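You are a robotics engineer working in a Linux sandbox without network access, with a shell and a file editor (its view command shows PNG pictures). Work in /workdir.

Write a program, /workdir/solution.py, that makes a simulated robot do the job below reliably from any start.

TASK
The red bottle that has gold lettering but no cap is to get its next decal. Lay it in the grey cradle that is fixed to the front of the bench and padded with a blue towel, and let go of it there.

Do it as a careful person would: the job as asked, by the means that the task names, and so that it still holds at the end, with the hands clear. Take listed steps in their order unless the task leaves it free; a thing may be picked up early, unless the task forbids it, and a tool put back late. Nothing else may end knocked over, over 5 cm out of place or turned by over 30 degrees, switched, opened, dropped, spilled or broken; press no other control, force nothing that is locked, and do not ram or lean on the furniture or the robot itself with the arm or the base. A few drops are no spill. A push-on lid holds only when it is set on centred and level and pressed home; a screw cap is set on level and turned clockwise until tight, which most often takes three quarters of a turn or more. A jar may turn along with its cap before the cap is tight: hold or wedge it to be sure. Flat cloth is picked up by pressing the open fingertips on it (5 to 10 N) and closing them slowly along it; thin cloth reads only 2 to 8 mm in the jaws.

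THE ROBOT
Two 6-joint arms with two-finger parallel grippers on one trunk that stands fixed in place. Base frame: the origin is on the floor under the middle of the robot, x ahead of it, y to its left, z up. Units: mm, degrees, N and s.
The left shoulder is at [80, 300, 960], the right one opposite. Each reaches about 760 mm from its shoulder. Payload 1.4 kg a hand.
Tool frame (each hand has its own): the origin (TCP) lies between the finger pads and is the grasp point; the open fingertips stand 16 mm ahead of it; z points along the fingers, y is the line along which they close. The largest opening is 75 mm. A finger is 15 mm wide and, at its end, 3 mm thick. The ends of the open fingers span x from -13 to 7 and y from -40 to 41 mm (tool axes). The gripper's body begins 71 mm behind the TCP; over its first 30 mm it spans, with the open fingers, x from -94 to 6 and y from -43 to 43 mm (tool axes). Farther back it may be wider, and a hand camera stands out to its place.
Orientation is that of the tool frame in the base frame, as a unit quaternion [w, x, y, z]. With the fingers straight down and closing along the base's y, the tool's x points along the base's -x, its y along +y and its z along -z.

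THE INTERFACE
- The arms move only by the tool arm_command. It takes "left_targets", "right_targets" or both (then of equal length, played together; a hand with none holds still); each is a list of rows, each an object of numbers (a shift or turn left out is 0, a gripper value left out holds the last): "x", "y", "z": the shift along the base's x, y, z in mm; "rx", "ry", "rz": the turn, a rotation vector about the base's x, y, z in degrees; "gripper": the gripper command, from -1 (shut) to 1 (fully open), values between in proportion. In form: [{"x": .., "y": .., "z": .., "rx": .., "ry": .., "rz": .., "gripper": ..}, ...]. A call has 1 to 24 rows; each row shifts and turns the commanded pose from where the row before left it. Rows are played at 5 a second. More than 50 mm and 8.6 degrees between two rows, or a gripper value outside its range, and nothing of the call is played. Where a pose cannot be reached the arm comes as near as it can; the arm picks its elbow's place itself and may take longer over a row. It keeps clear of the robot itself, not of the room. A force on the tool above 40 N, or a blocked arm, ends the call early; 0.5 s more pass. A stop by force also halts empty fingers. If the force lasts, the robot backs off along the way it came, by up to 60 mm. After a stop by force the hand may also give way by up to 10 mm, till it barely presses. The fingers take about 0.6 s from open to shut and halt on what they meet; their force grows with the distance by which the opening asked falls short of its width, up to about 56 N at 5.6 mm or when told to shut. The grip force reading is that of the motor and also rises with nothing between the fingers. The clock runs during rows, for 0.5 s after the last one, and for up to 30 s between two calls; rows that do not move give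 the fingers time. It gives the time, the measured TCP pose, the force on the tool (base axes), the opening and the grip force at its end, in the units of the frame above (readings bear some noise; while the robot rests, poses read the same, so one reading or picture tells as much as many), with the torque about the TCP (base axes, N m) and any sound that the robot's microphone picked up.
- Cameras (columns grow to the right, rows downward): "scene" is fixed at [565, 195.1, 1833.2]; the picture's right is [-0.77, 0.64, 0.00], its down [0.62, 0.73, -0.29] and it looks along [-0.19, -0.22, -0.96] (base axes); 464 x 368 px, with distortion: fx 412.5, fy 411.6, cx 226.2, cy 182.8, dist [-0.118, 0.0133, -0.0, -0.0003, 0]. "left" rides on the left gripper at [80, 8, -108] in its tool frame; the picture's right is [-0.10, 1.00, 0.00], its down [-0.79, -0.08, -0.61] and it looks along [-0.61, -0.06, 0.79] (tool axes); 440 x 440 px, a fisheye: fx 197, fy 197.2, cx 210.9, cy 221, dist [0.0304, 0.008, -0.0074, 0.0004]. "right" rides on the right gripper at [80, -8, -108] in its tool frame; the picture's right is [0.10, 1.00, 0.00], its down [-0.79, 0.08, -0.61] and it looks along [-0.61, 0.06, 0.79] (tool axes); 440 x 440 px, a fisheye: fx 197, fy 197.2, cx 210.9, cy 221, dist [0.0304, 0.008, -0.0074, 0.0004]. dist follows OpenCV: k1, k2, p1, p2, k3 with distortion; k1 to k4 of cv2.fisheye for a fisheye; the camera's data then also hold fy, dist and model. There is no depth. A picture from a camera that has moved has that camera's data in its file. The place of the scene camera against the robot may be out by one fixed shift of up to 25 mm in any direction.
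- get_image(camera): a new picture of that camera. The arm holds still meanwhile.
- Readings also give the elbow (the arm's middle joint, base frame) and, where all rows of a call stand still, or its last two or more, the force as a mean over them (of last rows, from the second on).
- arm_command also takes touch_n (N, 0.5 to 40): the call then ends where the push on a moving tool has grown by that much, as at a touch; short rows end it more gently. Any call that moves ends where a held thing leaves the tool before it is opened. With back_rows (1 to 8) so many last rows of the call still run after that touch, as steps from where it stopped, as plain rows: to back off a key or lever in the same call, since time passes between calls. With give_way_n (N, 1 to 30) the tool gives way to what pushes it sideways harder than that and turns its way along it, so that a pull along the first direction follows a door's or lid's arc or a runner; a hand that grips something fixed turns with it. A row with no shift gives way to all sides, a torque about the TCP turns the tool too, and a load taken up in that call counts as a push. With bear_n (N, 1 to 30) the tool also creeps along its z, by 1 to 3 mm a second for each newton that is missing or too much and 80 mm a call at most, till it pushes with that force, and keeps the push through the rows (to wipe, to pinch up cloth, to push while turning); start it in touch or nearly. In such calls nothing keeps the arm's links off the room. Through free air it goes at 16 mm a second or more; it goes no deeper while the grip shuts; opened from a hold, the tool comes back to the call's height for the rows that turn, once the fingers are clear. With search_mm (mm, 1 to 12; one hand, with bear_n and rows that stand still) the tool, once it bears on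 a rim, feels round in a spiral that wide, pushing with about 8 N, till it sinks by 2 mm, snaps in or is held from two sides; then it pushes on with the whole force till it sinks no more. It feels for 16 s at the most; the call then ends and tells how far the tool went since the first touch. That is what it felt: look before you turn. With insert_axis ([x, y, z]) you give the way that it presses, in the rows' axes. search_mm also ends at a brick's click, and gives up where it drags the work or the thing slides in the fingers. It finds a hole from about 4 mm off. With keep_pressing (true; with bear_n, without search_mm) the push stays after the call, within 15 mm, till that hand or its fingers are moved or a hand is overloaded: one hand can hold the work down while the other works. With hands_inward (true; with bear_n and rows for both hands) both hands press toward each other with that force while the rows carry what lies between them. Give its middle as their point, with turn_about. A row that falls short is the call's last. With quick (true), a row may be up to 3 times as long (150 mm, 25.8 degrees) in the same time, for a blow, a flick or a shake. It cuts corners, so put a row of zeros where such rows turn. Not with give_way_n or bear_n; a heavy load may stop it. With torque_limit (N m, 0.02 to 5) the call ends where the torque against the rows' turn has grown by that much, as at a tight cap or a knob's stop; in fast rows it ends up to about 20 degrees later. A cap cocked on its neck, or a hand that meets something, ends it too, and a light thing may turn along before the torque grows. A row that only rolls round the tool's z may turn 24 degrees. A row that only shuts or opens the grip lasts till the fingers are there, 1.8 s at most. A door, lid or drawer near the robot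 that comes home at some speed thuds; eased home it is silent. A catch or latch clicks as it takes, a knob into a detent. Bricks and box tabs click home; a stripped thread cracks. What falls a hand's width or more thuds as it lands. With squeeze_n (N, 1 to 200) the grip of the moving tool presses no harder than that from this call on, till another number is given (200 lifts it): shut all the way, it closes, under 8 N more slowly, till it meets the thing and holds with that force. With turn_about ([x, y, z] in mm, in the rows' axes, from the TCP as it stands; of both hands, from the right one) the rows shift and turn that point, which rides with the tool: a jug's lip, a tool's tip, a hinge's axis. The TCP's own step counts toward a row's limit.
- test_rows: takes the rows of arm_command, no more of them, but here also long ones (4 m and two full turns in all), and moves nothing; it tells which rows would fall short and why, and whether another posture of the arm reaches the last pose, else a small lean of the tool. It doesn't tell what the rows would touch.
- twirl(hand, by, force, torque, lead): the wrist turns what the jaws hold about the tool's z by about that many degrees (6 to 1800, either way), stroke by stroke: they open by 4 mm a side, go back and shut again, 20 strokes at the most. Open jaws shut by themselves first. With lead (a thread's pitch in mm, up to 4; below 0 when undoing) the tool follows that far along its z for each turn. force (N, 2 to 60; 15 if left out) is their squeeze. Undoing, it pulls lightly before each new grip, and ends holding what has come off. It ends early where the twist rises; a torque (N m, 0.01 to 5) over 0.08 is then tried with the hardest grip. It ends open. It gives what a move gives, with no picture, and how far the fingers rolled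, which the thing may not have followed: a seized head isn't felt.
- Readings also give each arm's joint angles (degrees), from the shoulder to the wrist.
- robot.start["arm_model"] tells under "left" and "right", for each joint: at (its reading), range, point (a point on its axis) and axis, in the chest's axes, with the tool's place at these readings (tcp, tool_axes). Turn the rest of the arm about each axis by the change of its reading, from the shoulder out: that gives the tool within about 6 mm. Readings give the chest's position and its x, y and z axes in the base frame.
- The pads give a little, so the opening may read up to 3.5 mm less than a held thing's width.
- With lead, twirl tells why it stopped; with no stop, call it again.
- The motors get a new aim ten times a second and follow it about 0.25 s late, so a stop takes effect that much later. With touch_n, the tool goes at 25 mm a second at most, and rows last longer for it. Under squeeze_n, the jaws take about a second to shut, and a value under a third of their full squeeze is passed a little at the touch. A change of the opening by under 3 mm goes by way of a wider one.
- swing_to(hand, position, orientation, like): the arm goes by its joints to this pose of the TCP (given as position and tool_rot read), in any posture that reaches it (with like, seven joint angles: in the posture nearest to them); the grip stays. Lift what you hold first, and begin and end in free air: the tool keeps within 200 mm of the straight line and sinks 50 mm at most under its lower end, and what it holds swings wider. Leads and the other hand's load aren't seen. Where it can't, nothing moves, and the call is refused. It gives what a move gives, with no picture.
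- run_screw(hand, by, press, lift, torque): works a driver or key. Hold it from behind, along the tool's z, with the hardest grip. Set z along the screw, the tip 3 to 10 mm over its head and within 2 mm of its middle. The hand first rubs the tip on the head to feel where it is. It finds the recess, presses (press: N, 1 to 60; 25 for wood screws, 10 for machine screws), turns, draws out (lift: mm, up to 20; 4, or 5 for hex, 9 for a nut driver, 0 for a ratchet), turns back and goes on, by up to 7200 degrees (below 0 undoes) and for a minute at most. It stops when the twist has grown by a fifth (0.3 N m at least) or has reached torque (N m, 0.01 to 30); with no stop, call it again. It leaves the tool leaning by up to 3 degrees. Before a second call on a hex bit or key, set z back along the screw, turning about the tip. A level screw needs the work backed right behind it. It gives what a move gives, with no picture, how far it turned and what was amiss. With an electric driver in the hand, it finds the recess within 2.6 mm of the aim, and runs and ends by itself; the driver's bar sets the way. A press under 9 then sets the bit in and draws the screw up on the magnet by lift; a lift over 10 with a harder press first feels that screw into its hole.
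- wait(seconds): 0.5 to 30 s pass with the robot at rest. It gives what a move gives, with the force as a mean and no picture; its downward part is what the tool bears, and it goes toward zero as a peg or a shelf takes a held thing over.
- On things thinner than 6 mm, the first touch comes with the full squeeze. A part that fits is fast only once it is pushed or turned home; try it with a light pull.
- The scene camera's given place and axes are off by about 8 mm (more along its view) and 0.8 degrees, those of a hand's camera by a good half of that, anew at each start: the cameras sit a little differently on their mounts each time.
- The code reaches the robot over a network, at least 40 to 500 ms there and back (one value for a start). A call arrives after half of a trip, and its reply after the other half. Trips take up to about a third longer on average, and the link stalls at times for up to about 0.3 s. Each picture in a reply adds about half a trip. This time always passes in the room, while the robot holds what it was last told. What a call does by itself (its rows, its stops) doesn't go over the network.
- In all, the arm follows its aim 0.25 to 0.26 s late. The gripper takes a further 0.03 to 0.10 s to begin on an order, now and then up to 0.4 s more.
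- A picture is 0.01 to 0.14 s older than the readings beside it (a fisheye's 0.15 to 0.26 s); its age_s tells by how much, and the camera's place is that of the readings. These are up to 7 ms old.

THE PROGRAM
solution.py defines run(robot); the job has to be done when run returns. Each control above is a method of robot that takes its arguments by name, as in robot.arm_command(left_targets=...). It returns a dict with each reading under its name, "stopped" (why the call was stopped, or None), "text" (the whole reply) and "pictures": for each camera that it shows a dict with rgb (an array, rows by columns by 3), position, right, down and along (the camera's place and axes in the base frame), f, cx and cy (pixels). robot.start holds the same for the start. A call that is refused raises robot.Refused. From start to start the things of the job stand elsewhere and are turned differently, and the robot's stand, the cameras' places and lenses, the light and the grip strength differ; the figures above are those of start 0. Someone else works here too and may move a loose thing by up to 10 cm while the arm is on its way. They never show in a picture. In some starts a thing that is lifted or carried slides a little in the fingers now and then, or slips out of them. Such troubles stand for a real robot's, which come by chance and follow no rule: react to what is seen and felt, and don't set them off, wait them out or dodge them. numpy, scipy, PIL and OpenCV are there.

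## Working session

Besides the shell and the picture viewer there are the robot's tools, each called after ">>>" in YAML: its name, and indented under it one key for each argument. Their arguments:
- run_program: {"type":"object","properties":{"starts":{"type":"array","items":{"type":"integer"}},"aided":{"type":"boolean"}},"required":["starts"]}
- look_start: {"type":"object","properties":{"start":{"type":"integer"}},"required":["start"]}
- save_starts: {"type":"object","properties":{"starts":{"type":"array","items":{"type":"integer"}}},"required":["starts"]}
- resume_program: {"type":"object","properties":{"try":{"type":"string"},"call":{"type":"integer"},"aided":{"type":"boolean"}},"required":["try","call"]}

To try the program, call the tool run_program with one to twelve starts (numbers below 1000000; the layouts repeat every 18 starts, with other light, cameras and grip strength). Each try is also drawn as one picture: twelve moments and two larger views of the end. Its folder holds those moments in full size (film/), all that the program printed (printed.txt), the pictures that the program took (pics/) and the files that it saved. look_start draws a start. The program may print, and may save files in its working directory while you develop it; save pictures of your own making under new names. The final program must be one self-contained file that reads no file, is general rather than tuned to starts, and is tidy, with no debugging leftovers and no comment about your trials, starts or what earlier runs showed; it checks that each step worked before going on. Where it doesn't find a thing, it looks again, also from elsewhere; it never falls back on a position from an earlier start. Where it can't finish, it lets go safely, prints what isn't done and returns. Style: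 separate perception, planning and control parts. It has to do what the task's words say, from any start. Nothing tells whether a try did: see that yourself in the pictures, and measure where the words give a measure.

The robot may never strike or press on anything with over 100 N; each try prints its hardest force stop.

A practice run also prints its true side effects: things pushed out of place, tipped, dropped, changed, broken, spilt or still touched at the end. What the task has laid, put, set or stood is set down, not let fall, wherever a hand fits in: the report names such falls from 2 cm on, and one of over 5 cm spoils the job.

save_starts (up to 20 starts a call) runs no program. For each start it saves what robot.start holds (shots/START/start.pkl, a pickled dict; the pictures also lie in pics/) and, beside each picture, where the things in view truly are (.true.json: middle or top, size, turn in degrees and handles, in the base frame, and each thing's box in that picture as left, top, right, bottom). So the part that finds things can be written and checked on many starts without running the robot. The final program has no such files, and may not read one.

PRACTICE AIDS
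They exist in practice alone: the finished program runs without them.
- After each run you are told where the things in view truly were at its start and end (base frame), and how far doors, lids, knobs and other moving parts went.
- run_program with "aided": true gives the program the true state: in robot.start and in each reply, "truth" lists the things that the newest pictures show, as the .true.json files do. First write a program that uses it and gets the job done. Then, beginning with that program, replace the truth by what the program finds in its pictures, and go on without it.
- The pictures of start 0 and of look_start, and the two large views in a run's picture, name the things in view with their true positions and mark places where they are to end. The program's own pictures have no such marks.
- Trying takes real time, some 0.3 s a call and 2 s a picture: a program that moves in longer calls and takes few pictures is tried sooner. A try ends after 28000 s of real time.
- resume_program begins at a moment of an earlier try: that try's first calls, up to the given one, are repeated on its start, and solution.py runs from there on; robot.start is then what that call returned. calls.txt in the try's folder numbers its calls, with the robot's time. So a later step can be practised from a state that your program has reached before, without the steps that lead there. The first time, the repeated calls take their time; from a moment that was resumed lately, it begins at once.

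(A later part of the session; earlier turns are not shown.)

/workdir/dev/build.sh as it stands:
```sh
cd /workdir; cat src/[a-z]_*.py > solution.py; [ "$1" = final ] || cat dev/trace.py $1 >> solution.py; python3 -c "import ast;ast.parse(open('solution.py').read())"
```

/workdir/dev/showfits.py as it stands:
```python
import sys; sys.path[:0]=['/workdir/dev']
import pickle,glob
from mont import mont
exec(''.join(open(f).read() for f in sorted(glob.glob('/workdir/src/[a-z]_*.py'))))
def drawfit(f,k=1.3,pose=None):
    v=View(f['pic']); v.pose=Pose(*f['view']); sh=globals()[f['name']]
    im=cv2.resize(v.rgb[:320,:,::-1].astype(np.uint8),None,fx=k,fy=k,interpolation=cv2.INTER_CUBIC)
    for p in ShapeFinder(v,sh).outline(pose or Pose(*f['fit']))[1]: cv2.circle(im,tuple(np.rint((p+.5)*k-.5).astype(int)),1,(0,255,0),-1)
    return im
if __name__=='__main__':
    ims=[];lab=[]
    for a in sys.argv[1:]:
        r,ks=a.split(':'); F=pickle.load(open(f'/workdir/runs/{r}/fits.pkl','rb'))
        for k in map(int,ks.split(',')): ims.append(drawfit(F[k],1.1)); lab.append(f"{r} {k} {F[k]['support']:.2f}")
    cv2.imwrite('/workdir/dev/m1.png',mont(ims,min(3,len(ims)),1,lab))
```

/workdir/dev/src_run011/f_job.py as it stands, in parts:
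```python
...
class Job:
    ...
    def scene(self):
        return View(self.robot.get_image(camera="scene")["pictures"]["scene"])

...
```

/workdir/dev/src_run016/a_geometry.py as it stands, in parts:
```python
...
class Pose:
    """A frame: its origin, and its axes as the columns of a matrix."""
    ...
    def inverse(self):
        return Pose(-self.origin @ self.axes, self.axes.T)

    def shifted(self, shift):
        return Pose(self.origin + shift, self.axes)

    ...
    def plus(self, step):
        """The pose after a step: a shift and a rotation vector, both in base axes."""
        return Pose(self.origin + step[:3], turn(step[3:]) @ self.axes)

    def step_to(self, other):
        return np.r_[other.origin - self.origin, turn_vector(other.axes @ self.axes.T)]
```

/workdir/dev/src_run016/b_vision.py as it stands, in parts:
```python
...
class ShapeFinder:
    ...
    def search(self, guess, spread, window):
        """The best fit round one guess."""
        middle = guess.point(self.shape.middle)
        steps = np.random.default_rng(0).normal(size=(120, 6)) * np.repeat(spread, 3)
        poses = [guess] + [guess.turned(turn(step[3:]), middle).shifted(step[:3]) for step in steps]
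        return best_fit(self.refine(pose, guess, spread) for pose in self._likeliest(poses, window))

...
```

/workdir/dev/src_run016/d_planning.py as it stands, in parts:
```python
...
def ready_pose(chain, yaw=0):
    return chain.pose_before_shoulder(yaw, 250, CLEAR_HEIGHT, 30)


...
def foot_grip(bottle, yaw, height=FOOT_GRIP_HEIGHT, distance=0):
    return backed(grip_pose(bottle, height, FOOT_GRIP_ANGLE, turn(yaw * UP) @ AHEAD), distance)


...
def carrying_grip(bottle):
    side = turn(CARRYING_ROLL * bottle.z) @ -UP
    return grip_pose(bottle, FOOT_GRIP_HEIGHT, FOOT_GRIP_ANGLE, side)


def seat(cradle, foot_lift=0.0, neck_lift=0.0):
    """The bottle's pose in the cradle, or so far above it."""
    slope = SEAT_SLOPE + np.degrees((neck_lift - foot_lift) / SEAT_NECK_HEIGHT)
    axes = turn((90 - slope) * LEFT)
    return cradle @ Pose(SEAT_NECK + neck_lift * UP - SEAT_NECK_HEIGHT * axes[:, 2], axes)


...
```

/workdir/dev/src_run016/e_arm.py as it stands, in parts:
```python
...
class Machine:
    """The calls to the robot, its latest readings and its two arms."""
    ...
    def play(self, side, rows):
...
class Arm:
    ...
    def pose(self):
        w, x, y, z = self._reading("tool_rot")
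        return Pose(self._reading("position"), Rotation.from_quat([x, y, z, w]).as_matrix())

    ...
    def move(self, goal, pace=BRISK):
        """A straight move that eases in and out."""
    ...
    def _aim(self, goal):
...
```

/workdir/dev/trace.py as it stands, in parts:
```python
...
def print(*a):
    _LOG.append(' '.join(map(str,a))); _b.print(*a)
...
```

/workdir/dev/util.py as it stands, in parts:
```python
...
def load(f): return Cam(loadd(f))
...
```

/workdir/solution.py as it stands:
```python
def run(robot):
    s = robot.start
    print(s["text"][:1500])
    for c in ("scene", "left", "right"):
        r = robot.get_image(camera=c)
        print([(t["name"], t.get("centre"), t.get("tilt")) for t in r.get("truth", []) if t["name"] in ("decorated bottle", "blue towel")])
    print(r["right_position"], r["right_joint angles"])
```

```bash
cd /workdir && cat src/[a-z]_*.py > solution.py && python3 - <<'E'
import pickle,json
st=pickle.load(open('/workdir/shots/0/start.pkl','rb'))
open('/workdir/dev/model.txt','w').write('_MODEL='+repr(st['arm_model'])+'\n')
E
cat dev/model.txt >> solution.py; cat >> solution.py <<'E'
np.set_printoptions(suppress=True,precision=1,linewidth=200)
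def run(robot):
    robot.start["arm_model"]=_MODEL
    m=Machine(robot); a=m.arms[1]
    t=foot_grip(Pose(np.zeros(3),np.eye(3)),0); a.held=t.inverse(); a.load=1.0
    a.command=a._aim(a.pose)
    def show(n): print(n,m.readings['clock'],a.pose.origin,'cmd-meas',a.pose.step_to(a.command),m.readings['right_wrist_force'])
    def rows(n,k,**d):
        try:
            m.play('right',[d]*k); a.command=a.command.plus(k*np.array([d.get(x,0) for x in ('x','y','z','rx','ry','rz')],float))
        except Trouble as e: print(e)
        show(n)
    def mv(n,g,p):
        try: a.move(g,p)
        except Trouble as e: print(e)
        show(n)
    show('start')
    rows('up',8,z=14.)
    rows('zero',10,z=0.)
    rows('slow',10,y=-0.3)
    rows('slow2',10,y=-2.)
    p0=a.pose
    cr=Pose(np.array([522,1,880.]),np.eye(3)); g=carrying_grip(seat(cr,75,72)).shifted(80*UP)
    for k in range(2):
        mv('carry',g,STEADY)
        rows('zero',6,z=0.)
        rows('slow',6,y=-0.5)
        mv('back',p0,STEADY)
E
```

```text
(no output)
```

>>> resume_program:
  try: "016_start201"
  call: 52

```text
start 201: the program ran to its end; ended at 119 s after 12 calls; force stops 0; side effects: work bottle is still touched; towel is still touched; picture: runs/018_start201/film.png
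truly, at the start (base frame, mm): decorated bottle middle [469.0, 299.0, 982.0], turned 174.0 degrees; bottle cradle top [525.0, -6.0, 912.0], turned -90.0 degrees; gold stripe decal middle [441.0, -192.0, 880.0], its own corners [[441.0, -87.0, 880.0], [434.0, -298.0, 880.0], [441.0, -298.0, 880.0], [448.0, -87.0, 880.0]], 100% lying open; small rubber squeegee middle [477.0, -127.0, 883.0], turned -180.0 degrees; sponge middle [490.0, 700.0, 896.0]; band decal sheet middle [616.0, -246.0, 922.0], its own corners [[494.0, -148.0, 922.0], [489.0, -338.0, 923.0], [738.0, -344.0, 923.0], [743.0, -154.0, 923.0]], 100% lying open; band decal sheet middle [616.0, -239.0, 923.0], its own corners [[499.0, -133.0, 922.0], [483.0, -322.0, 923.0], [732.0, -344.0, 923.0], [748.0, -155.0, 923.0]], 100% lying open; beige tub middle [628.0, -283.0, 899.0], turned -90.0 degrees; wad of backing paper middle [447.0, 858.0, 898.0], turned -90.0 degrees; blue towel middle [455.0, 3.0, 914.0], its own corners [[503.0, 67.0, 905.0], [505.0, -62.0, 914.0], [502.0, -54.0, 923.0], [495.0, 75.0, 911.0]], 51% lying open; black tray middle [658.0, -256.0, 917.0], turned -90.0 degrees; wad of backing paper middle [471.0, 928.0, 898.0], turned -90.0 degrees; bottle swab middle [606.0, 499.0, 886.0], turned 15.0 degrees; stripe decal sheet middle [725.0, -258.0, 922.0], its own corners [[639.0, -150.0, 922.0], [651.0, -375.0, 922.0], [811.0, -366.0, 922.0], [799.0, -142.0, 922.0]], 100% lying open
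truly, at the end (base frame, mm): decorated bottle middle [566.0, 229.0, 1028.0], turned 150.0 degrees; bottle cradle top [525.0, -6.0, 912.0], turned -90.0 degrees; large rubber squeegee middle [599.0, 199.0, 883.0], turned -76.0 degrees; blue towel middle [454.0, 4.0, 914.0], its own corners [[503.0, 64.0, 901.0], [505.0, -62.0, 914.0], [506.0, -49.0, 922.0], [488.0, 74.0, 900.0]], 51% lying open; band decal middle [697.0, 40.0, 936.0], its own corners [[677.0, 128.0, 937.0], [681.0, -48.0, 937.0], [717.0, -47.0, 937.0], [713.0, 128.0, 937.0]], 100% lying open; name decal middle [745.0, 90.0, 936.0], its own corners [[726.0, 46.0, 936.0], [758.0, 44.0, 937.0], [764.0, 134.0, 936.0], [732.0, 136.0, 936.0]], 100% lying open; grey tub middle [776.0, 66.0, 906.0], turned -90.0 degrees; seal decal middle [752.0, -5.0, 936.0], its own corners [[740.0, 16.0, 937.0], [731.0, -17.0, 937.0], [764.0, -26.0, 936.0], [773.0, 7.0, 936.0]], 100% lying open; white tray liner middle [778.0, 22.0, 937.0], its own corners [[634.0, 157.0, 945.0], [634.0, -113.0, 946.0], [923.0, -113.0, 936.0], [923.0, 157.0, 936.0]], 100% lying open; decal tray middle [791.0, 22.0, 938.0], turned -90.0 degrees; seal decal middle [698.0, -84.0, 936.0], its own corners [[675.0, -78.0, 937.0], [692.0, -107.0, 936.0], [721.0, -90.0, 937.0], [704.0, -61.0, 936.0]], 100% lying open; seal decal middle [750.0, -60.0, 936.0], its own corners [[730.0, -46.0, 936.0], [736.0, -80.0, 936.0], [770.0, -74.0, 937.0], [764.0, -40.0, 936.0]], 100% lying open; small rubber squeegee middle [477.0, -127.0, 883.0], turned -180.0 degrees; pink tub middle [740.0, -77.0, 906.0], turned -101.0 degrees; bottle swab middle [606.0, 499.0, 886.0], turned 15.0 degrees; name decal sheet middle [852.0, 45.0, 937.0], its own corners [[781.0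, 148.0, 937.0], [788.0, -62.0, 937.0], [923.0, -58.0, 937.0], [916.0, 152.0, 936.0]], 100% lying open
start 84.8 [ 568.4  227.4 1036.5] cmd-meas [ 1.   1.8 66.9  6.7 -7.   0.2] [1.7, 1.7, -1.3]
up 85.7 [ 567.   226.4 1018.9] cmd-meas [  2.4   2.8 196.5   8.5  -8.9   0.2] [3.9, 3.3, -2.8]
zero 88.5 [ 566.6  226.2 1018.3] cmd-meas [  2.8   3.  197.1   8.7  -9.    0.1] [-1.1, -1.4, -4.1]
slow 91.3 [ 566.   223.6 1021.4] cmd-meas [  3.4   2.6 194.    8.4  -8.8   0.1] [-7.9, -6.8, -6.3]
stopped in row 10 (right hand): the arm was blocked; the commanded pose is now the measured one
slow2 94.6 [551.9 194.  953.3] cmd-meas [ 8.8  9.8 60.7  6.3 -6.7  0.4] [-7.7, -7.2, 1.4]
carry 98.8 [ 469.7    0.8 1094.2] cmd-meas [-7.4 -2.  45.9  3.5 -8.9  1. ] [9.4, 3.4, -2.2]
zero 100.8 [ 469.7    0.7 1093.7] cmd-meas [-7.4 -1.9 46.4  3.6 -9.1  1. ] [5.7, 1.2, -4.7]
slow 102.7 [ 470.2   -2.4 1094.5] cmd-meas [-7.9 -1.8 45.6  3.4 -9.   1. ] [3.5, 1.2, -3.7]
back 106.9 [552.8 194.1 952. ] cmd-meas [ 7.4 11.8 58.9  6.4 -7.3  0.9] [4.2, 3.2, -2.4]
carry 111.1 [ 470.6    0.5 1093.6] cmd-meas [-8.3 -1.7 46.5  3.4 -9.2  1.1] [8.4, 2.9, -2.2]
zero 113.1 [ 470.7    0.3 1093.3] cmd-meas [-8.4 -1.5 46.8  3.4 -9.2  1.1] [4.7, 0.5, -2.4]
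slow 115.0 [ 470.6   -2.9 1094.9] cmd-meas [-8.3 -1.3 45.2  3.2 -9.1  1. ] [5.1, 2.7, -4.5]
back 119.2 [554.3 193.8 952.3] cmd-meas [ 5.9 12.1 58.6  6.2 -7.4  0.7] [-5.2, -4.8, -4.8]
```

```bash
cd /workdir && cat src/[a-z]_*.py dev/model.txt > solution.py; cat >> solution.py <<'E'
np.set_printoptions(suppress=True,precision=0,linewidth=200)
def run(robot):
    robot.start["arm_model"]=_MODEL
    m=Machine(robot); a=m.arms[1]
    m.arms[0].move(ready_pose(m.arms[0].chain,30))
    t=foot_grip(Pose(np.zeros(3),np.eye(3)),0); a.held=t.inverse(); a.load=1.0
    a.command=a._aim(a.pose)
    def rows(k,**d):
        e0=a.pose.step_to(a.command); t0=m.readings['clock']; msg='ok'
        try:
            m.play('right',[d]*k); a.command=a.command.plus(k*np.array([d.get(x,0) for x in ('x','y','z','rx','ry','rz')],float))
        except Trouble as e: msg=str(e)[:18]
        print(k,d,'err0 %.0f %.1f'%(np.linalg.norm(e0[:3]),np.linalg.norm(e0[3:])),msg,'dt %.1f'%(m.readings['clock']-t0))
    def mv(g):
        for _ in range(3):
            try: a.move(g,STEADY); return
            except Trouble as e: print('   mv',str(e)[:18])
    p0=a.pose.shifted(np.array([-70,-70,90.]))
    cr=Pose(np.array([522,1,880.]),np.eye(3)); g=carrying_grip(seat(cr,75,72)).shifted(100*UP)
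    for P in (p0,g):
        print('pose')
        for k,d in [(20,dict(y=-2.)),(20,dict(y=-1.)),(20,dict(y=-4.)),(5,dict(y=-2.)),(5,dict(y=-4.)),(20,dict(z=2.)),(20,dict(z=-2.)),(10,dict(y=-10.)),(20,dict(rz=1.)),(20,dict(x=-2.))]:
            mv(P); rows(k,**d)
E
```

```text
(no output)
```

>>> resume_program:
  try: "016_start201"
  call: 52

```text
start 201: the program ran to its end; ended at 210 s after 42 calls; force stops 0; side effects: work bottle was dropped, not set down; decorated bottle was let fall 13 cm into its place; picture: runs/019_start201/film.png
truly, at the start (base frame, mm): decorated bottle middle [469.0, 299.0, 982.0], turned 174.0 degrees; bottle cradle top [525.0, -6.0, 912.0], turned -90.0 degrees; gold stripe decal middle [441.0, -192.0, 880.0], its own corners [[441.0, -87.0, 880.0], [434.0, -298.0, 880.0], [441.0, -298.0, 880.0], [448.0, -87.0, 880.0]], 100% lying open; small rubber squeegee middle [477.0, -127.0, 883.0], turned -180.0 degrees; sponge middle [490.0, 700.0, 896.0]; band decal sheet middle [616.0, -246.0, 922.0], its own corners [[494.0, -148.0, 922.0], [489.0, -338.0, 923.0], [738.0, -344.0, 923.0], [743.0, -154.0, 923.0]], 100% lying open; band decal sheet middle [616.0, -239.0, 923.0], its own corners [[499.0, -133.0, 922.0], [483.0, -322.0, 923.0], [732.0, -344.0, 923.0], [748.0, -155.0, 923.0]], 100% lying open; beige tub middle [628.0, -283.0, 899.0], turned -90.0 degrees; wad of backing paper middle [447.0, 858.0, 898.0], turned -90.0 degrees; blue towel middle [455.0, 3.0, 914.0], its own corners [[503.0, 67.0, 905.0], [505.0, -62.0, 914.0], [502.0, -54.0, 923.0], [495.0, 75.0, 911.0]], 51% lying open; black tray middle [658.0, -256.0, 917.0], turned -90.0 degrees; wad of backing paper middle [471.0,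 928.0, 898.0], turned -90.0 degrees; bottle swab middle [606.0, 499.0, 886.0], turned 15.0 degrees; stripe decal sheet middle [725.0, -258.0, 922.0], its own corners [[639.0, -150.0, 922.0], [651.0, -375.0, 922.0], [811.0, -366.0, 922.0], [799.0, -142.0, 922.0]], 100% lying open
truly, at the end (base frame, mm): decorated bottle middle [621.0, 207.0, 924.0], turned -14.0 degrees; bottle cradle top [525.0, -6.0, 912.0], turned -90.0 degrees; blue towel middle [455.0, 3.0, 914.0], its own corners [[503.0, 66.0, 905.0], [505.0, -62.0, 914.0], [503.0, -55.0, 923.0], [494.0, 75.0, 911.0]], 51% lying open; small rubber squeegee middle [477.0, -127.0, 883.0], turned -180.0 degrees; gold stripe decal middle [441.0, -192.0, 880.0], its own corners [[441.0, -87.0, 880.0], [434.0, -298.0, 880.0], [441.0, -298.0, 880.0], [448.0, -87.0, 880.0]], 100% lying open; band decal middle [701.0, 43.0, 936.0], its own corners [[683.0, 131.0, 937.0], [683.0, -45.0, 937.0], [719.0, -46.0, 937.0], [719.0, 130.0, 937.0]], 100% lying open; seal decal middle [699.0, -81.0, 936.0], its own corners [[676.0, -75.0, 937.0], [692.0, -105.0, 936.0], [722.0, -88.0, 937.0], [705.0, -58.0, 936.0]], 100% lying open; large rubber squeegee middle [600.0, 200.0, 883.0], turned -76.0 degrees; band decal sheet middle [616.0, -239.0, 923.0], its own corners [[499.0, -133.0, 922.0], [483.0, -322.0, 923.0], [732.0, -344.0, 923.0], [748.0, -155.0, 923.0]], 100% lying open; band decal sheet middle [616.0, -246.0, 922.0], its own corners [[494.0, -148.0, 922.0], [489.0, -338.0, 923.0], [738.0, -344.0, 923.0], [743.0, -154.0, 923.0]], 100% lying open; seal decal middle [755.0, -4.0, 936.0], its own corners [[743.0, 17.0, 937.0], [734.0, -16.0, 937.0], [767.0, -25.0, 936.0], [776.0, 8.0, 936.0]], 100% lying open; seal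 decal middle [751.0, -59.0, 936.0], its own corners [[732.0, -45.0, 937.0], [737.0, -78.0, 936.0], [771.0, -73.0, 937.0], [766.0, -40.0, 936.0]], 100% lying open; pink tub middle [740.0, -77.0, 906.0], turned -101.0 degrees; name decal middle [750.0, 91.0, 936.0], its own corners [[730.0, 48.0, 937.0], [762.0, 45.0, 936.0], [771.0, 134.0, 936.0], [739.0, 138.0, 936.0]], 100% lying open; black tray middle [658.0, -256.0, 917.0], turned -90.0 degrees; lid middle [625.0, 615.0, 1090.0], turned -90.0 degrees
pose
   mv stopped in row 9 (
20 {'y': -2.0} err0 81 12.6 ok dt 4.8
20 {'y': -1.0} err0 61 9.9 ok dt 4.8
20 {'y': -4.0} err0 62 10.2 ok dt 4.8
5 {'y': -2.0} err0 60 9.8 ok dt 1.8
5 {'y': -4.0} err0 65 10.6 ok dt 1.7
20 {'z': 2.0} err0 62 9.8 ok dt 4.8
20 {'z': -2.0} err0 75 11.7 ok dt 4.8
10 {'y': -10.0} err0 63 9.9 stopped in row 9 ( dt 2.3
20 {'rz': 1.0} err0 4 0.7 ok dt 4.9
20 {'x': -2.0} err0 19 2.1 ok dt 4.8
pose
20 {'y': -2.0} err0 9 1.0 ok dt 4.8
20 {'y': -1.0} err0 9 1.8 ok dt 4.7
20 {'y': -4.0} err0 10 1.4 ok dt 4.7
5 {'y': -2.0} err0 8 1.4 ok dt 1.8
5 {'y': -4.0} err0 12 1.6 ok dt 1.7
20 {'z': 2.0} err0 9 1.3 ok dt 4.7
20 {'z': -2.0} err0 3 1.2 ok dt 4.7
10 {'y': -10.0} err0 17 2.0 ok dt 2.8
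20 {'rz': 1.0} err0 9 1.6 ok dt 4.8
20 {'x': -2.0} err0 13 1.7 ok dt 4.7
```

```bash
cd /workdir && cat runs/019_start201/calls.txt | sed -n 50,74p | tr '\n' ';'; ls runs/019_start201/film; python3 -c "
import pickle
st=pickle.load(open('/workdir/shots/0/start.pkl','rb')); print(st['arm_model']['right']['range'])
from PIL import Image
im=Image.open('runs/019_start201/film.png'); im.crop((0,0,1280,600)).save('dev/m1.png')"
```

```text
50 78.8 s arm_command;51 81.4 s arm_command;52 84.8 s arm_command;53 87.7 s arm_command;54 90.8 s arm_command;55 93.0 s arm_command;56 97.8 s arm_command;57 100.0 s arm_command;58 104.8 s arm_command;59 106.4 s arm_command;60 111.2 s arm_command;61 113.3 s arm_command;62 115.1 s arm_command;63 116.7 s arm_command;64 118.4 s arm_command;65 120.0 s arm_command;66 124.8 s arm_command;67 126.5 s arm_command;68 131.3 s arm_command;69 133.1 s arm_command;70 135.4 s arm_command;71 137.4 s arm_command;72 142.3 s arm_command;73 144.7 s arm_command;74 149.5 s arm_command;00_81s.png
01_88s.png
02_100s.png
03_106s.png
04_120s.png
05_127s.png
06_145s.png
07_154s.png
08_175s.png
09_185s.png
10_210s.png
11_210s.png
[[-148.0, 173.0], [-88.0, 118.0], [0.0, 0.0], [2.0, 175.0], [-88.0, 88.0], [2.0, 178.0], [-118.0, 118.0]]
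```

View /workdir/dev/m1.png

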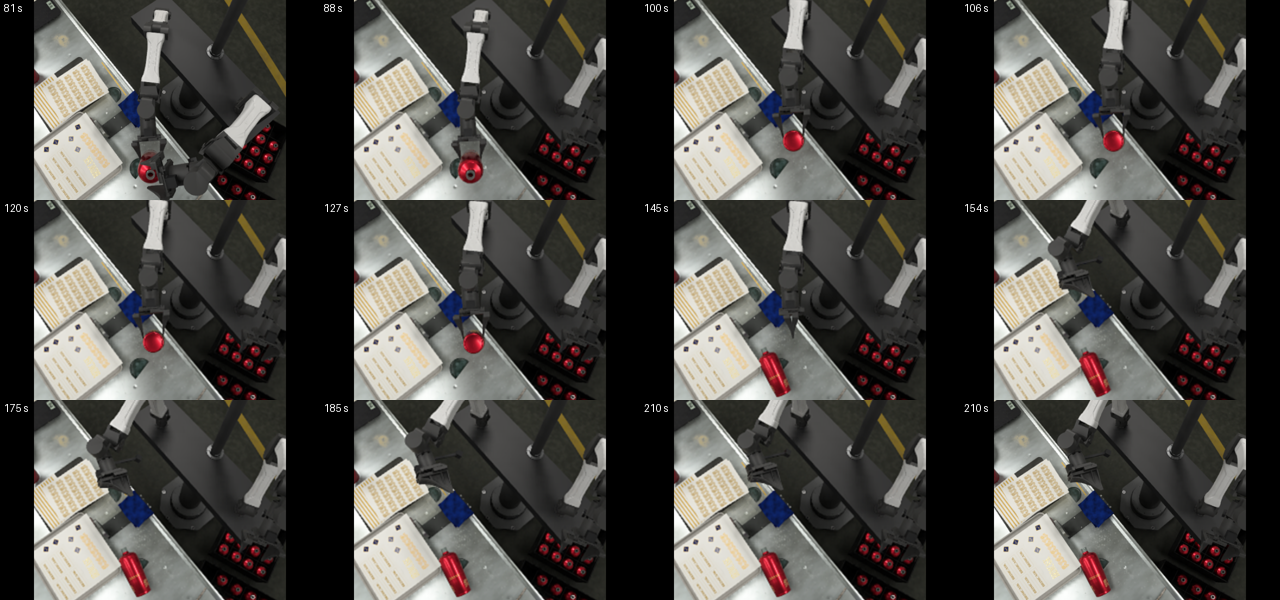

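```bash
cd /workdir
cat > solution.py <<'E'
def run(robot):
    for c in ("scene", "left", "right", "scene"):
        r = robot.get_image(camera=c)
        print([(t.get("centre"), t.get("tilt")) for t in r.get("truth", []) if t["name"] in ("decorated bottle",)])
        r = robot.wait(seconds=1)
        print(r["right_position"], r["right_gripper_width"])
E
```

```text
(no output)
```

>>> resume_program:
  try: "016_start206"
  call: 43
  aided: true

```text
start 206: the program ran to its end; ended at 68 s after 8 calls; force stops 0; side effects: work bottle is still touched; work bottle does not stay where it was left; picture: runs/020_start206/film.png
truly, at the start (base frame, mm): decorated bottle middle [498.0, 260.0, 982.0], turned -3.0 degrees; bottle cradle top [475.0, -106.0, 912.0], turned -90.0 degrees; gold stripe decal middle [391.0, -292.0, 880.0], its own corners [[391.0, -187.0, 880.0], [384.0, -398.0, 880.0], [391.0, -398.0, 880.0], [398.0, -187.0, 880.0]], 100% lying open; small rubber squeegee middle [427.0, -227.0, 883.0], turned -180.0 degrees; blue towel middle [405.0, -97.0, 914.0], its own corners [[453.0, -33.0, 905.0], [455.0, -162.0, 914.0], [452.0, -154.0, 923.0], [445.0, -25.0, 911.0]], 51% lying open; band decal sheet middle [566.0, -339.0, 923.0], its own corners [[449.0, -233.0, 922.0], [433.0, -422.0, 923.0], [682.0, -444.0, 923.0], [698.0, -255.0, 923.0]], 100% lying open; band decal sheet middle [566.0, -346.0, 922.0], its own corners [[444.0, -248.0, 922.0], [439.0, -438.0, 923.0], [688.0, -444.0, 923.0], [693.0, -254.0, 923.0]], 100% lying open; beige tub middle [578.0, -383.0, 899.0], turned -90.0 degrees; black tray middle [608.0, -356.0, 917.0], turned -90.0 degrees; large rubber squeegee middle [549.0, 99.0, 883.0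], turned -76.0 degrees; bottle swab middle [556.0, 399.0, 886.0], turned 15.0 degrees; sponge middle [440.0, 600.0, 896.0]; wipe sachet middle [619.0, 456.0, 882.0]; drinking flask middle [575.0, 515.0, 989.0], turned -90.0 degrees; stripe decal sheet middle [675.0, -358.0, 922.0], its own corners [[589.0, -250.0, 922.0], [601.0, -475.0, 922.0], [761.0, -466.0, 922.0], [749.0, -242.0, 922.0]], 100% lying open; lid middle [575.0, 515.0, 1090.0], turned -90.0 degrees
truly, at the end (base frame, mm): decorated bottle middle [496.0, 107.0, 1119.0], turned -25.0 degrees; bottle cradle top [475.0, -106.0, 912.0], turned -90.0 degrees; large rubber squeegee middle [549.0, 99.0, 883.0], turned -76.0 degrees; blue towel middle [405.0, -97.0, 914.0], its own corners [[453.0, -33.0, 905.0], [455.0, -162.0, 914.0], [452.0, -154.0, 923.0], [445.0, -25.0, 911.0]], 51% lying open; band decal middle [647.0, -60.0, 936.0], its own corners [[627.0, 28.0, 937.0], [631.0, -148.0, 937.0], [667.0, -147.0, 937.0], [663.0, 28.0, 937.0]], 100% lying open; name decal middle [695.0, -10.0, 936.0], its own corners [[676.0, -54.0, 936.0], [708.0, -56.0, 937.0], [714.0, 34.0, 936.0], [682.0, 36.0, 936.0]], 100% lying open; grey tub middle [726.0, -34.0, 906.0], turned -90.0 degrees; white tray liner middle [728.0, -78.0, 937.0], its own corners [[584.0, 57.0, 945.0], [584.0, -213.0, 946.0], [873.0, -213.0, 936.0], [873.0, 57.0, 936.0]], 100% lying open; decal tray middle [741.0, -78.0, 938.0], turned -90.0 degrees; small rubber squeegee middle [427.0, -227.0, 883.0], turned -180.0 degrees; name decal sheet middle [802.0, -55.0, 937.0], its own corners [[731.0, 48.0, 937.0], [738.0, -162.0, 937.0], [873.0, -158.0, 937.0], [866.0, 52.0, 936.0]], 100% lying open; bottle swab middle [556.0, 399.0, 886.0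], turned 15.0 degrees; lid middle [575.0, 515.0, 1090.0], turned -90.0 degrees; seal decal middle [760.0, -189.0, 936.0], its own corners [[745.0, -170.0, 937.0], [741.0, -204.0, 936.0], [775.0, -208.0, 937.0], [779.0, -174.0, 937.0]], 100% lying open; wipe sachet middle [619.0, 456.0, 882.0]; soak tray middle [865.0, 235.0, 907.0], turned -88.0 degrees
[([496.0, 107.0, 1121.0], 17)]
[489.6, 86.5, 1053.2] 70.9
[([496.0, 107.0, 1120.0], 17)]
[489.5, 86.7, 1053.1] 70.9
[([496.0, 107.0, 1120.0], 17)]
[489.4, 86.7, 1052.7] 70.9
[([496.0, 107.0, 1120.0], 17)]
[489.3, 86.9, 1052.4] 70.9
```

```bash
cd /workdir && cat src/[a-z]_*.py dev/model.txt > solution.py; cat >> solution.py <<'E'
np.set_printoptions(suppress=True,precision=0,linewidth=200)
def run(robot):
    robot.start["arm_model"]=_MODEL
    m=Machine(robot); a=m.arms[1]
    t=foot_grip(Pose(np.zeros(3),np.eye(3)),0); a.held=t.inverse(); a.load=0.85
    a.command=a._aim(a.pose); a.load=1.0
    cr=Pose(np.array([452,-123,880.]),np.eye(3)); g=carrying_grip(seat(cr,75,72))
    play=m.play
    def pieces(side,rows):
        for i in range(0,len(rows),4):
            try: play(side,rows[i:i+4])
            except Trouble as e: print(e)
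            r=robot.get_image(camera='scene')
            print(i,a.pose.origin,m.readings['right_gripper_width'],[(t.get("centre"), t.get("tilt")) for t in r.get("truth", []) if t["name"] in ("decorated bottle",)])
    m.play=pieces
    a.move(g,STEADY)
E
```

```text
(no output)
```

>>> resume_program:
  try: "016_start206"
  call: 43
  aided: true

```text
start 206: the program ran to its end; ended at 68 s after 10 calls; force stops 0; side effects: work bottle is still touched; picture: runs/021_start206/film.png
truly, at the start (base frame, mm): decorated bottle middle [498.0, 260.0, 982.0], turned -3.0 degrees; bottle cradle top [475.0, -106.0, 912.0], turned -90.0 degrees; gold stripe decal middle [391.0, -292.0, 880.0], its own corners [[391.0, -187.0, 880.0], [384.0, -398.0, 880.0], [391.0, -398.0, 880.0], [398.0, -187.0, 880.0]], 100% lying open; small rubber squeegee middle [427.0, -227.0, 883.0], turned -180.0 degrees; blue towel middle [405.0, -97.0, 914.0], its own corners [[453.0, -33.0, 905.0], [455.0, -162.0, 914.0], [452.0, -154.0, 923.0], [445.0, -25.0, 911.0]], 51% lying open; band decal sheet middle [566.0, -339.0, 923.0], its own corners [[449.0, -233.0, 922.0], [433.0, -422.0, 923.0], [682.0, -444.0, 923.0], [698.0, -255.0, 923.0]], 100% lying open; band decal sheet middle [566.0, -346.0, 922.0], its own corners [[444.0, -248.0, 922.0], [439.0, -438.0, 923.0], [688.0, -444.0, 923.0], [693.0, -254.0, 923.0]], 100% lying open; beige tub middle [578.0, -383.0, 899.0], turned -90.0 degrees; black tray middle [608.0, -356.0, 917.0], turned -90.0 degrees; large rubber squeegee middle [549.0, 99.0, 883.0], turned -76.0 degrees; bottle swab middle [556.0, 399.0, 886.0], turned 15.0 degrees; sponge middle [440.0, 600.0, 896.0]; wipe sachet middle [619.0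, 456.0, 882.0]; drinking flask middle [575.0, 515.0, 989.0], turned -90.0 degrees; stripe decal sheet middle [675.0, -358.0, 922.0], its own corners [[589.0, -250.0, 922.0], [601.0, -475.0, 922.0], [761.0, -466.0, 922.0], [749.0, -242.0, 922.0]], 100% lying open; lid middle [575.0, 515.0, 1090.0], turned -90.0 degrees
truly, at the end (base frame, mm): decorated bottle middle [459.0, -106.0, 1034.0], turned 12.0 degrees; bottle cradle top [475.0, -106.0, 912.0], turned -90.0 degrees; blue towel middle [405.0, -97.0, 914.0], its own corners [[453.0, -33.0, 905.0], [455.0, -162.0, 914.0], [452.0, -154.0, 923.0], [445.0, -25.0, 911.0]], 51% lying open; small rubber squeegee middle [427.0, -227.0, 883.0], turned -180.0 degrees; gold stripe decal middle [391.0, -292.0, 880.0], its own corners [[391.0, -187.0, 880.0], [384.0, -398.0, 880.0], [391.0, -398.0, 880.0], [398.0, -187.0, 880.0]], 100% lying open; band decal middle [647.0, -60.0, 936.0], its own corners [[627.0, 28.0, 937.0], [631.0, -148.0, 937.0], [667.0, -147.0, 937.0], [663.0, 28.0, 937.0]], 100% lying open; band decal sheet middle [566.0, -339.0, 923.0], its own corners [[449.0, -233.0, 922.0], [433.0, -422.0, 923.0], [682.0, -444.0, 923.0], [698.0, -255.0, 923.0]], 100% lying open; large rubber squeegee middle [549.0, 99.0, 883.0], turned -76.0 degrees; band decal sheet middle [566.0, -346.0, 922.0], its own corners [[444.0, -248.0, 922.0], [439.0, -438.0, 923.0], [688.0, -444.0, 923.0], [693.0, -254.0, 923.0]], 100% lying open; pink tub middle [690.0, -177.0, 906.0], turned -101.0 degrees; name decal middle [695.0, -10.0, 936.0], its own corners [[676.0, -54.0, 936.0], [708.0, -56.0, 937.0], [714.0, 34.0, 936.0], [682.0, 36.0, 936.0]], 100% lying open; black tray middle [608.0, -356.0, 917.0], turned -90.0 degrees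; white tray liner middle [728.0, -78.0, 937.0], its own corners [[584.0, 57.0, 945.0], [584.0, -213.0, 946.0], [873.0, -213.0, 936.0], [873.0, 57.0, 936.0]], 100% lying open; grey tub middle [726.0, -34.0, 906.0], turned -90.0 degrees; decal tray middle [741.0, -78.0, 938.0], turned -90.0 degrees; stripe decal sheet middle [675.0, -358.0, 922.0], its own corners [[589.0, -250.0, 922.0], [601.0, -475.0, 922.0], [761.0, -466.0, 922.0], [749.0, -242.0, 922.0]], 100% lying open
0 [ 473.   52. 1029.] 70.9 [([493.0, 70.0, 1092.0], 24)]
4 [ 446.   -4. 1020.] 70.9 [([484.0, 5.0, 1075.0], 38)]
8 [ 420.  -60. 1013.] 70.7 [([477.0, -43.0, 1048.0], 62)]
12 [ 399. -111. 1015.] 70.7 [([462.0, -97.0, 1036.0], 73)]
16 [ 395. -121. 1015.] 70.7 [([459.0, -106.0, 1034.0], 75)]
```

```bash
cd /workdir
cat > solution.py <<'E'
def run(robot):
    rows=[{"z":14.0}]*8
    t=robot.test_rows(right_targets=rows); print({k:v for k,v in t.items() if k!='pictures'})
    r=robot.arm_command(right_targets=rows)
    print(r["text"]); print(list(r))
    r=robot.arm_command(left_targets=[{"x":40.0}]*12)
    print(r["text"][-500:]); print(list(r), r["clock"])
E
```

```text
(no output)
```

>>> resume_program:
  try: "016_start201"
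  call: 52

```text
start 201: the program ran to its end; ended at 87 s after 3 calls; force stops 0; side effects: work bottle is still touched; picture: runs/022_start201/film.png
truly, at the start (base frame, mm): decorated bottle middle [469.0, 299.0, 982.0], turned 174.0 degrees; bottle cradle top [525.0, -6.0, 912.0], turned -90.0 degrees; gold stripe decal middle [441.0, -192.0, 880.0], its own corners [[441.0, -87.0, 880.0], [434.0, -298.0, 880.0], [441.0, -298.0, 880.0], [448.0, -87.0, 880.0]], 100% lying open; small rubber squeegee middle [477.0, -127.0, 883.0], turned -180.0 degrees; sponge middle [490.0, 700.0, 896.0]; band decal sheet middle [616.0, -246.0, 922.0], its own corners [[494.0, -148.0, 922.0], [489.0, -338.0, 923.0], [738.0, -344.0, 923.0], [743.0, -154.0, 923.0]], 100% lying open; band decal sheet middle [616.0, -239.0, 923.0], its own corners [[499.0, -133.0, 922.0], [483.0, -322.0, 923.0], [732.0, -344.0, 923.0], [748.0, -155.0, 923.0]], 100% lying open; beige tub middle [628.0, -283.0, 899.0], turned -90.0 degrees; wad of backing paper middle [447.0, 858.0, 898.0], turned -90.0 degrees; blue towel middle [455.0, 3.0, 914.0], its own corners [[503.0, 67.0, 905.0], [505.0, -62.0, 914.0], [502.0, -54.0, 923.0], [495.0, 75.0, 911.0]], 51% lying open; black tray middle [658.0, -256.0, 917.0], turned -90.0 degrees; wad of backing paper middle [471.0, 928.0, 898.0], turned -90.0 degrees; bottle swab middle [606.0, 499.0, 886.0], turned 15.0 degrees; stripe decal sheet middle [725.0, -258.0, 922.0], its own corners [[639.0, -150.0, 922.0], [651.0, -375.0, 922.0], [811.0, -366.0, 922.0], [799.0, -142.0, 922.0]], 100% lying open
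truly, at the end (base frame, mm): decorated bottle middle [555.0, 244.0, 1107.0], turned 152.0 degrees; bottle cradle top [525.0, -6.0, 912.0], turned -90.0 degrees; large rubber squeegee middle [599.0, 199.0, 883.0], turned -76.0 degrees; blue towel middle [455.0, 3.0, 914.0], its own corners [[503.0, 67.0, 905.0], [505.0, -62.0, 914.0], [502.0, -54.0, 923.0], [495.0, 75.0, 911.0]], 51% lying open; band decal middle [697.0, 40.0, 936.0], its own corners [[677.0, 128.0, 937.0], [681.0, -48.0, 937.0], [717.0, -47.0, 937.0], [713.0, 128.0, 937.0]], 100% lying open; name decal middle [745.0, 90.0, 936.0], its own corners [[726.0, 46.0, 936.0], [758.0, 44.0, 937.0], [764.0, 134.0, 936.0], [732.0, 136.0, 936.0]], 100% lying open; seal decal middle [752.0, -5.0, 936.0], its own corners [[740.0, 16.0, 937.0], [731.0, -17.0, 937.0], [764.0, -26.0, 936.0], [773.0, 7.0, 936.0]], 100% lying open; white tray liner middle [778.0, 22.0, 937.0], its own corners [[634.0, 157.0, 945.0], [634.0, -113.0, 946.0], [923.0, -113.0, 936.0], [923.0, 157.0, 936.0]], 100% lying open; decal tray middle [791.0, 22.0, 938.0], turned -90.0 degrees; lid middle [625.0, 615.0, 1090.0], turned -90.0 degrees; bottle swab middle [606.0, 499.0, 886.0], turned 15.0 degrees; seal decal middle [698.0, -84.0, 936.0], its own corners [[675.0, -78.0, 937.0], [692.0, -107.0, 936.0], [721.0, -90.0, 937.0], [704.0, -61.0, 936.0]], 100% lying open; seal decal middle [750.0, -60.0, 936.0], its own corners [[730.0, -46.0, 936.0], [736.0, -80.0, 936.0], [770.0, -74.0, 937.0], [764.0, -40.0, 936.0]], 100% lying open; name decal sheet middle [852.0, 45.0, 937.0], its own corners [[781.0, 148.0, 937.0], [788.0, -62.0, 937.0], [923.0, -58.0, 937.0], [916.0, 152.0, 936.0]], 100% lying open; pink tub middle [740.0, -77.0, 906.0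], turned -101.0 degrees; small rubber squeegee middle [477.0, -127.0, 883.0], turned -180.0 degrees
1: the arm is stretched; short by 8.0 mm and 0.0 degrees; no clear posture reaches the last pose from here)'}
clock: 86.0
left_position: [498.0, 304.7, 1241.7]
left_tool_rot: [0.525, 0.069, 0.815, -0.237]
left_wrist_force: [4.1, 1.1, 4.0]
left_moment: [0.0, 0.0, 0.04]
left_gripper_width: 75.1
left_gripper_force: 0.0
left_joint angles: [-15.2, 9.3, 0.0, 58.2, 49.1, 48.9, 1.2]
left_elbow: [119.6, 314.4, 1220.4]
right_position: [565.8, 224.8, 1031.7]
right_tool_rot: [0.554, -0.363, 0.694, 0.282]
right_wrist_force: [-8.1, -8.3, -4.2]
right_moment: [-0.07, 0.01, -0.02]
right_gripper_width: 69.1
right_gripper_force: 53.0
right_joint angles: [43.9, 67.3, 0.0, 21.0, 14.9, 79.6, -3.1]
right_elbow: [248.0, -116.6, 1061.8]
right hand out of reach, approached as far as the arm can: row 1 (row 1: the arm is stretched; short by 8.0 mm and 0.0 degrees)
right joints allow a turn about the tool's z of: [20.0, -20.0]
chest position: [0.0, 0.1, 960.0]
chest axes: [[1.0, 0.0, -0.0001], [0.0, 1.0, 0.0], [0.0001, 0.0, 1.0]]
['stopped', 'text', 'clock', 'left_position', 'left_tool_rot', 'left_wrist_force', 'left_moment', 'left_gripper_width', 'left_gripper_force', 'left_joint angles', 'left_elbow', 'right_position', 'right_tool_rot', 'right_wrist_force', 'right_moment', 'right_gripper_width', 'right_gripper_force', 'right_joint angles', 'right_elbow', 'right hand out of reach, approached as far as the arm can', "right joints allow a turn about the tool's z of", 'chest position', 'chest axes', 'pictures']
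 by 6.0 mm and 0.0 degrees)
right_position: [566.3, 225.6, 1030.9]
right_tool_rot: [0.555, -0.363, 0.693, 0.282]
right_wrist_force: [4.3, 3.9, -1.7]
right_moment: [-0.18, 0.08, 0.01]
right_gripper_width: 69.1
right_gripper_force: 52.9
right_joint angles: [43.9, 68.3, 0.0, 19.3, 15.6, 79.6, -3.1]
right_elbow: [249.5, -115.7, 1059.3]
left joints allow a turn about the tool's z of: [20.0, -30.0]
chest position: [0.0, 0.1, 960.0]
chest axes: [[1.0, 0.0, -0.0002], [0.0, 1.0, 0.0], [0.0002, 0.0, 1.0]]
['stopped', 'text', 'clock', 'left_position', 'left_tool_rot', 'left_wrist_force', 'left_moment', 'left_gripper_width', 'left_gripper_force', 'left_joint angles', 'left_elbow', 'left hand out of reach, approached as far as the arm can', 'right_position', 'right_tool_rot', 'right_wrist_force', 'right_moment', 'right_gripper_width', 'right_gripper_force', 'right_joint angles', 'right_elbow', "left joints allow a turn about the tool's z of", 'chest position', 'chest axes', 'pictures'] 87.2
```

```bash
cd /workdir && sh dev/build.sh final
python3 - <<'E'
import glob,re
for f in sorted(glob.glob('/workdir/runs/01[3-6]_*/trace.txt')):
    L=open(f).read().split('\n'); step=''
    for i,l in enumerate(L):
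        if '>>' in l: step=l.split()[-1]; done=False
        if step in('lay_down','put_back') and not done and 'load 0.0' in l and re.search(r' w (2|6|7[0-3])',l) and (' r to' in l if step=='lay_down' else True):
            done=True; print(f.split('/')[-2],step,re.search(r'err \[[^]]*\]',l).group().replace('  ',' '))
E
cat > dev/e11.py <<'E'
import sys,pickle,json,glob,numpy as np
exec(''.join(open(f'/workdir/src/{n}.py').read() for n in 'a_geometry b_vision c_things d_planning e_arm f_job'.split()))
np.set_printoptions(suppress=True,precision=0,linewidth=200)
C=set()
for f in glob.glob('/workdir/shots/*/pics/*scene.true.json'):
    for t in json.load(open(f)):
        if t['name']=='bottle cradle': C.add(tuple(t['top'][:2]))
print(sorted(C))
E
python3 dev/e11.py
```

```text
013_start0 lay_down err [-1.5 -2.6 1.  0. -0.1 -0.3]
013_start1 put_back err [-0.3 -0.5 -0.1 0. -0.2 -0.3]
013_start1 lay_down err [-1.4 -1.1 0.  0.1 0.7 0.2]
013_start14 lay_down err [-0.9 -0.9 -2.4 -0.1 0.1 -0.1]
013_start4 put_back err [-0.8 0.9 -0.5 -0.2 -0.1 0.1]
013_start4 put_back err [-1. -0.3 0.  0.  0.3 -0. ]
013_start4 put_back err [ 1.  0.4 -0.2 -0.1 -0. -0.1]
013_start4 put_back err [-0.1 0.5 0.1 0.  0.3 -0.1]
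013_start4 put_back err [-0.5 0.6 1.5 -0. -0.1 0.1]
013_start4 put_back err [-1.  0.9 0.4 -0.2 0.2 -0. ]
013_start8 lay_down err [-2.6 -0.8 -3.2 -0.5 0.5 0. ]
014_start10 lay_down err [-4.7 -2.1 -2.4 0.  1.4 -0.3]
014_start17 put_back err [-0.1 0.2 3.  0.3 -0.3 -0. ]
014_start17 lay_down err [-4.1 -2.4 -1. -0.1 1.2 -0.4]
015_start12 put_back err [-0.  0.1 0.3 -0.1 0.2 -0.1]
015_start12 lay_down err [-0.5 1.9 -0.4 -0.1 -0.4 0.9]
015_start16 put_back err [-4.6 -1.4 -6.6 -0.1 0.8 -0.2]
015_start16 lay_down err [-3.4 -1.1 -3.1 -0.5 0.4 0.2]
016_start200 lay_down err [-3.3 -0.8 -2.8 -0.6 0.3 0.2]
016_start201 lay_down err [ 1.9 0.5 0.3 0.  0.6 -0.4]
016_start202 lay_down err [-0.8 -1.8 -2.1 -0.4 0. -0.2]
016_start203 lay_down err [-0.1 -1.6 -3.1 -0.4 0.3 -0.2]
016_start204 lay_down err [-1.7 -1.6 -2.7 -0.4 -0.3 0.3]
016_start205 lay_down err [-5.4 -1.2 -0.1 -0.1 0.8 0.4]
016_start206 put_back err [-55.9  3.1 -50.8 -29.3 -49.2 -7.4]
016_start206 put_back err [ -1.1  9.4 -2.4 -9.9 -17.7  3.2]
016_start206 put_back err [-40.  25. -33.1 -29.9 -45.7 -0.8]
016_start206 put_back err [ -6.5  4.4 -0.6 -9.6 -15.8  0. ]
016_start206 lay_down err [ 0.8 -1.8 -1.2 -0.4 0.9 -0.7]
016_start207 lay_down err [-3.6 -2.3 -2.3 -0.7 1. -0.1]
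016_start208 lay_down err [-3.3 -0.8 -2.9 -0.4 0.6 0.1]
016_start209 lay_down err [-1.4 0.2 -1.2 -0.2 -0.6 0.6]
016_start210 lay_down err [-0.2 -2.4 -1. -0.2 0.2 -0.8]
016_start211 lay_down err [-2.6 -0.9 -2.6 -0.6 0.2 0.2]Traceback (most recent call last):
  File "/workdir/dev/e11.py", line 7, in <module>
    if t['name']=='bottle cradle': C.add(tuple(t['top'][:2]))
       ~^^^^^^^^
TypeError: string indices must be integers, not 'str'
```

```bash
cd /workdir && cat dev/reach.py | head -30; cat dev/sub.py; python3 - <<'E'
import json,glob
C=set()
for f in glob.glob('/workdir/shots/*/pics/*scene.true.json'):
    d=json.load(open(f))
    T=[v for v in d.values() if isinstance(v,list)][0]
    for t in T:
        if t['name']=='bottle cradle': C.add(tuple(t['top'][:2]))
print(sorted(C))
E
```

```text
import sys; sys.path[:0]=['/workdir/dev']
from showfits import *
import json
np.set_printoptions(suppress=True,linewidth=200,precision=1)
def layout(s):
    st=pickle.load(open(f'/workdir/shots/{s}/start.pkl','rb'))
    T={}
    for f in glob.glob(f'/workdir/shots/{s}/pics/*.true.json'):
        d=json.load(open(f)); d=d if isinstance(d,list) else d.get('things',d)
        for t in d: T[t['name']]=t
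    return st,T
if __name__=='__main__':
    st,T=layout(0)
    L,R=Chain(st,'left'),Chain(st,'right'); print(R.limits.T)
    cr=Pose(np.array(T['bottle cradle']['top'])-[0,0,32],np.eye(3))
    offer,yaw=plan_offer(cr,L,R,20)
    b=offer@neck_grip(Pose(np.zeros(3),np.eye(3)),0).inverse()
    a=foot_grip(b,yaw); held=a.inverse()@b
    import showfits
    for roll in (52,70,80,90):
        showfits.LAYING_ROLL=roll
        e=laying_grip(seat(cr,70,90)); s=a.step_to(e)
        print(roll,[round(float(np.cross((a.plus(s*t)@held).z,-UP)@a.plus(s*t).axes[:,1]),2) for t in np.linspace(0,1,9)])
    seen=set()
    for s in range(18):
        st,T=layout(s); top=tuple(T['bottle cradle']['top'])
        print(s,top,T['decorated bottle']['centre'])
        if top in seen: continue
        seen.add(top); cr=Pose(np.array(top)-[0,0,32],np.eye(3))
        for roll in (50,70,80,90):
def sub(p,*pairs):
    s=open(p).read()
    for a,b in pairs:
        assert s.count(a)==1,(p,a,s.count(a)); s=s.replace(a,b)
    open(p,'w').write(s)
[(425.0, -106.0), (425.0, -56.0), (475.0, -106.0), (475.0, -56.0), (525.0, -56.0), (525.0, -6.0), (575.0, -56.0)]
```

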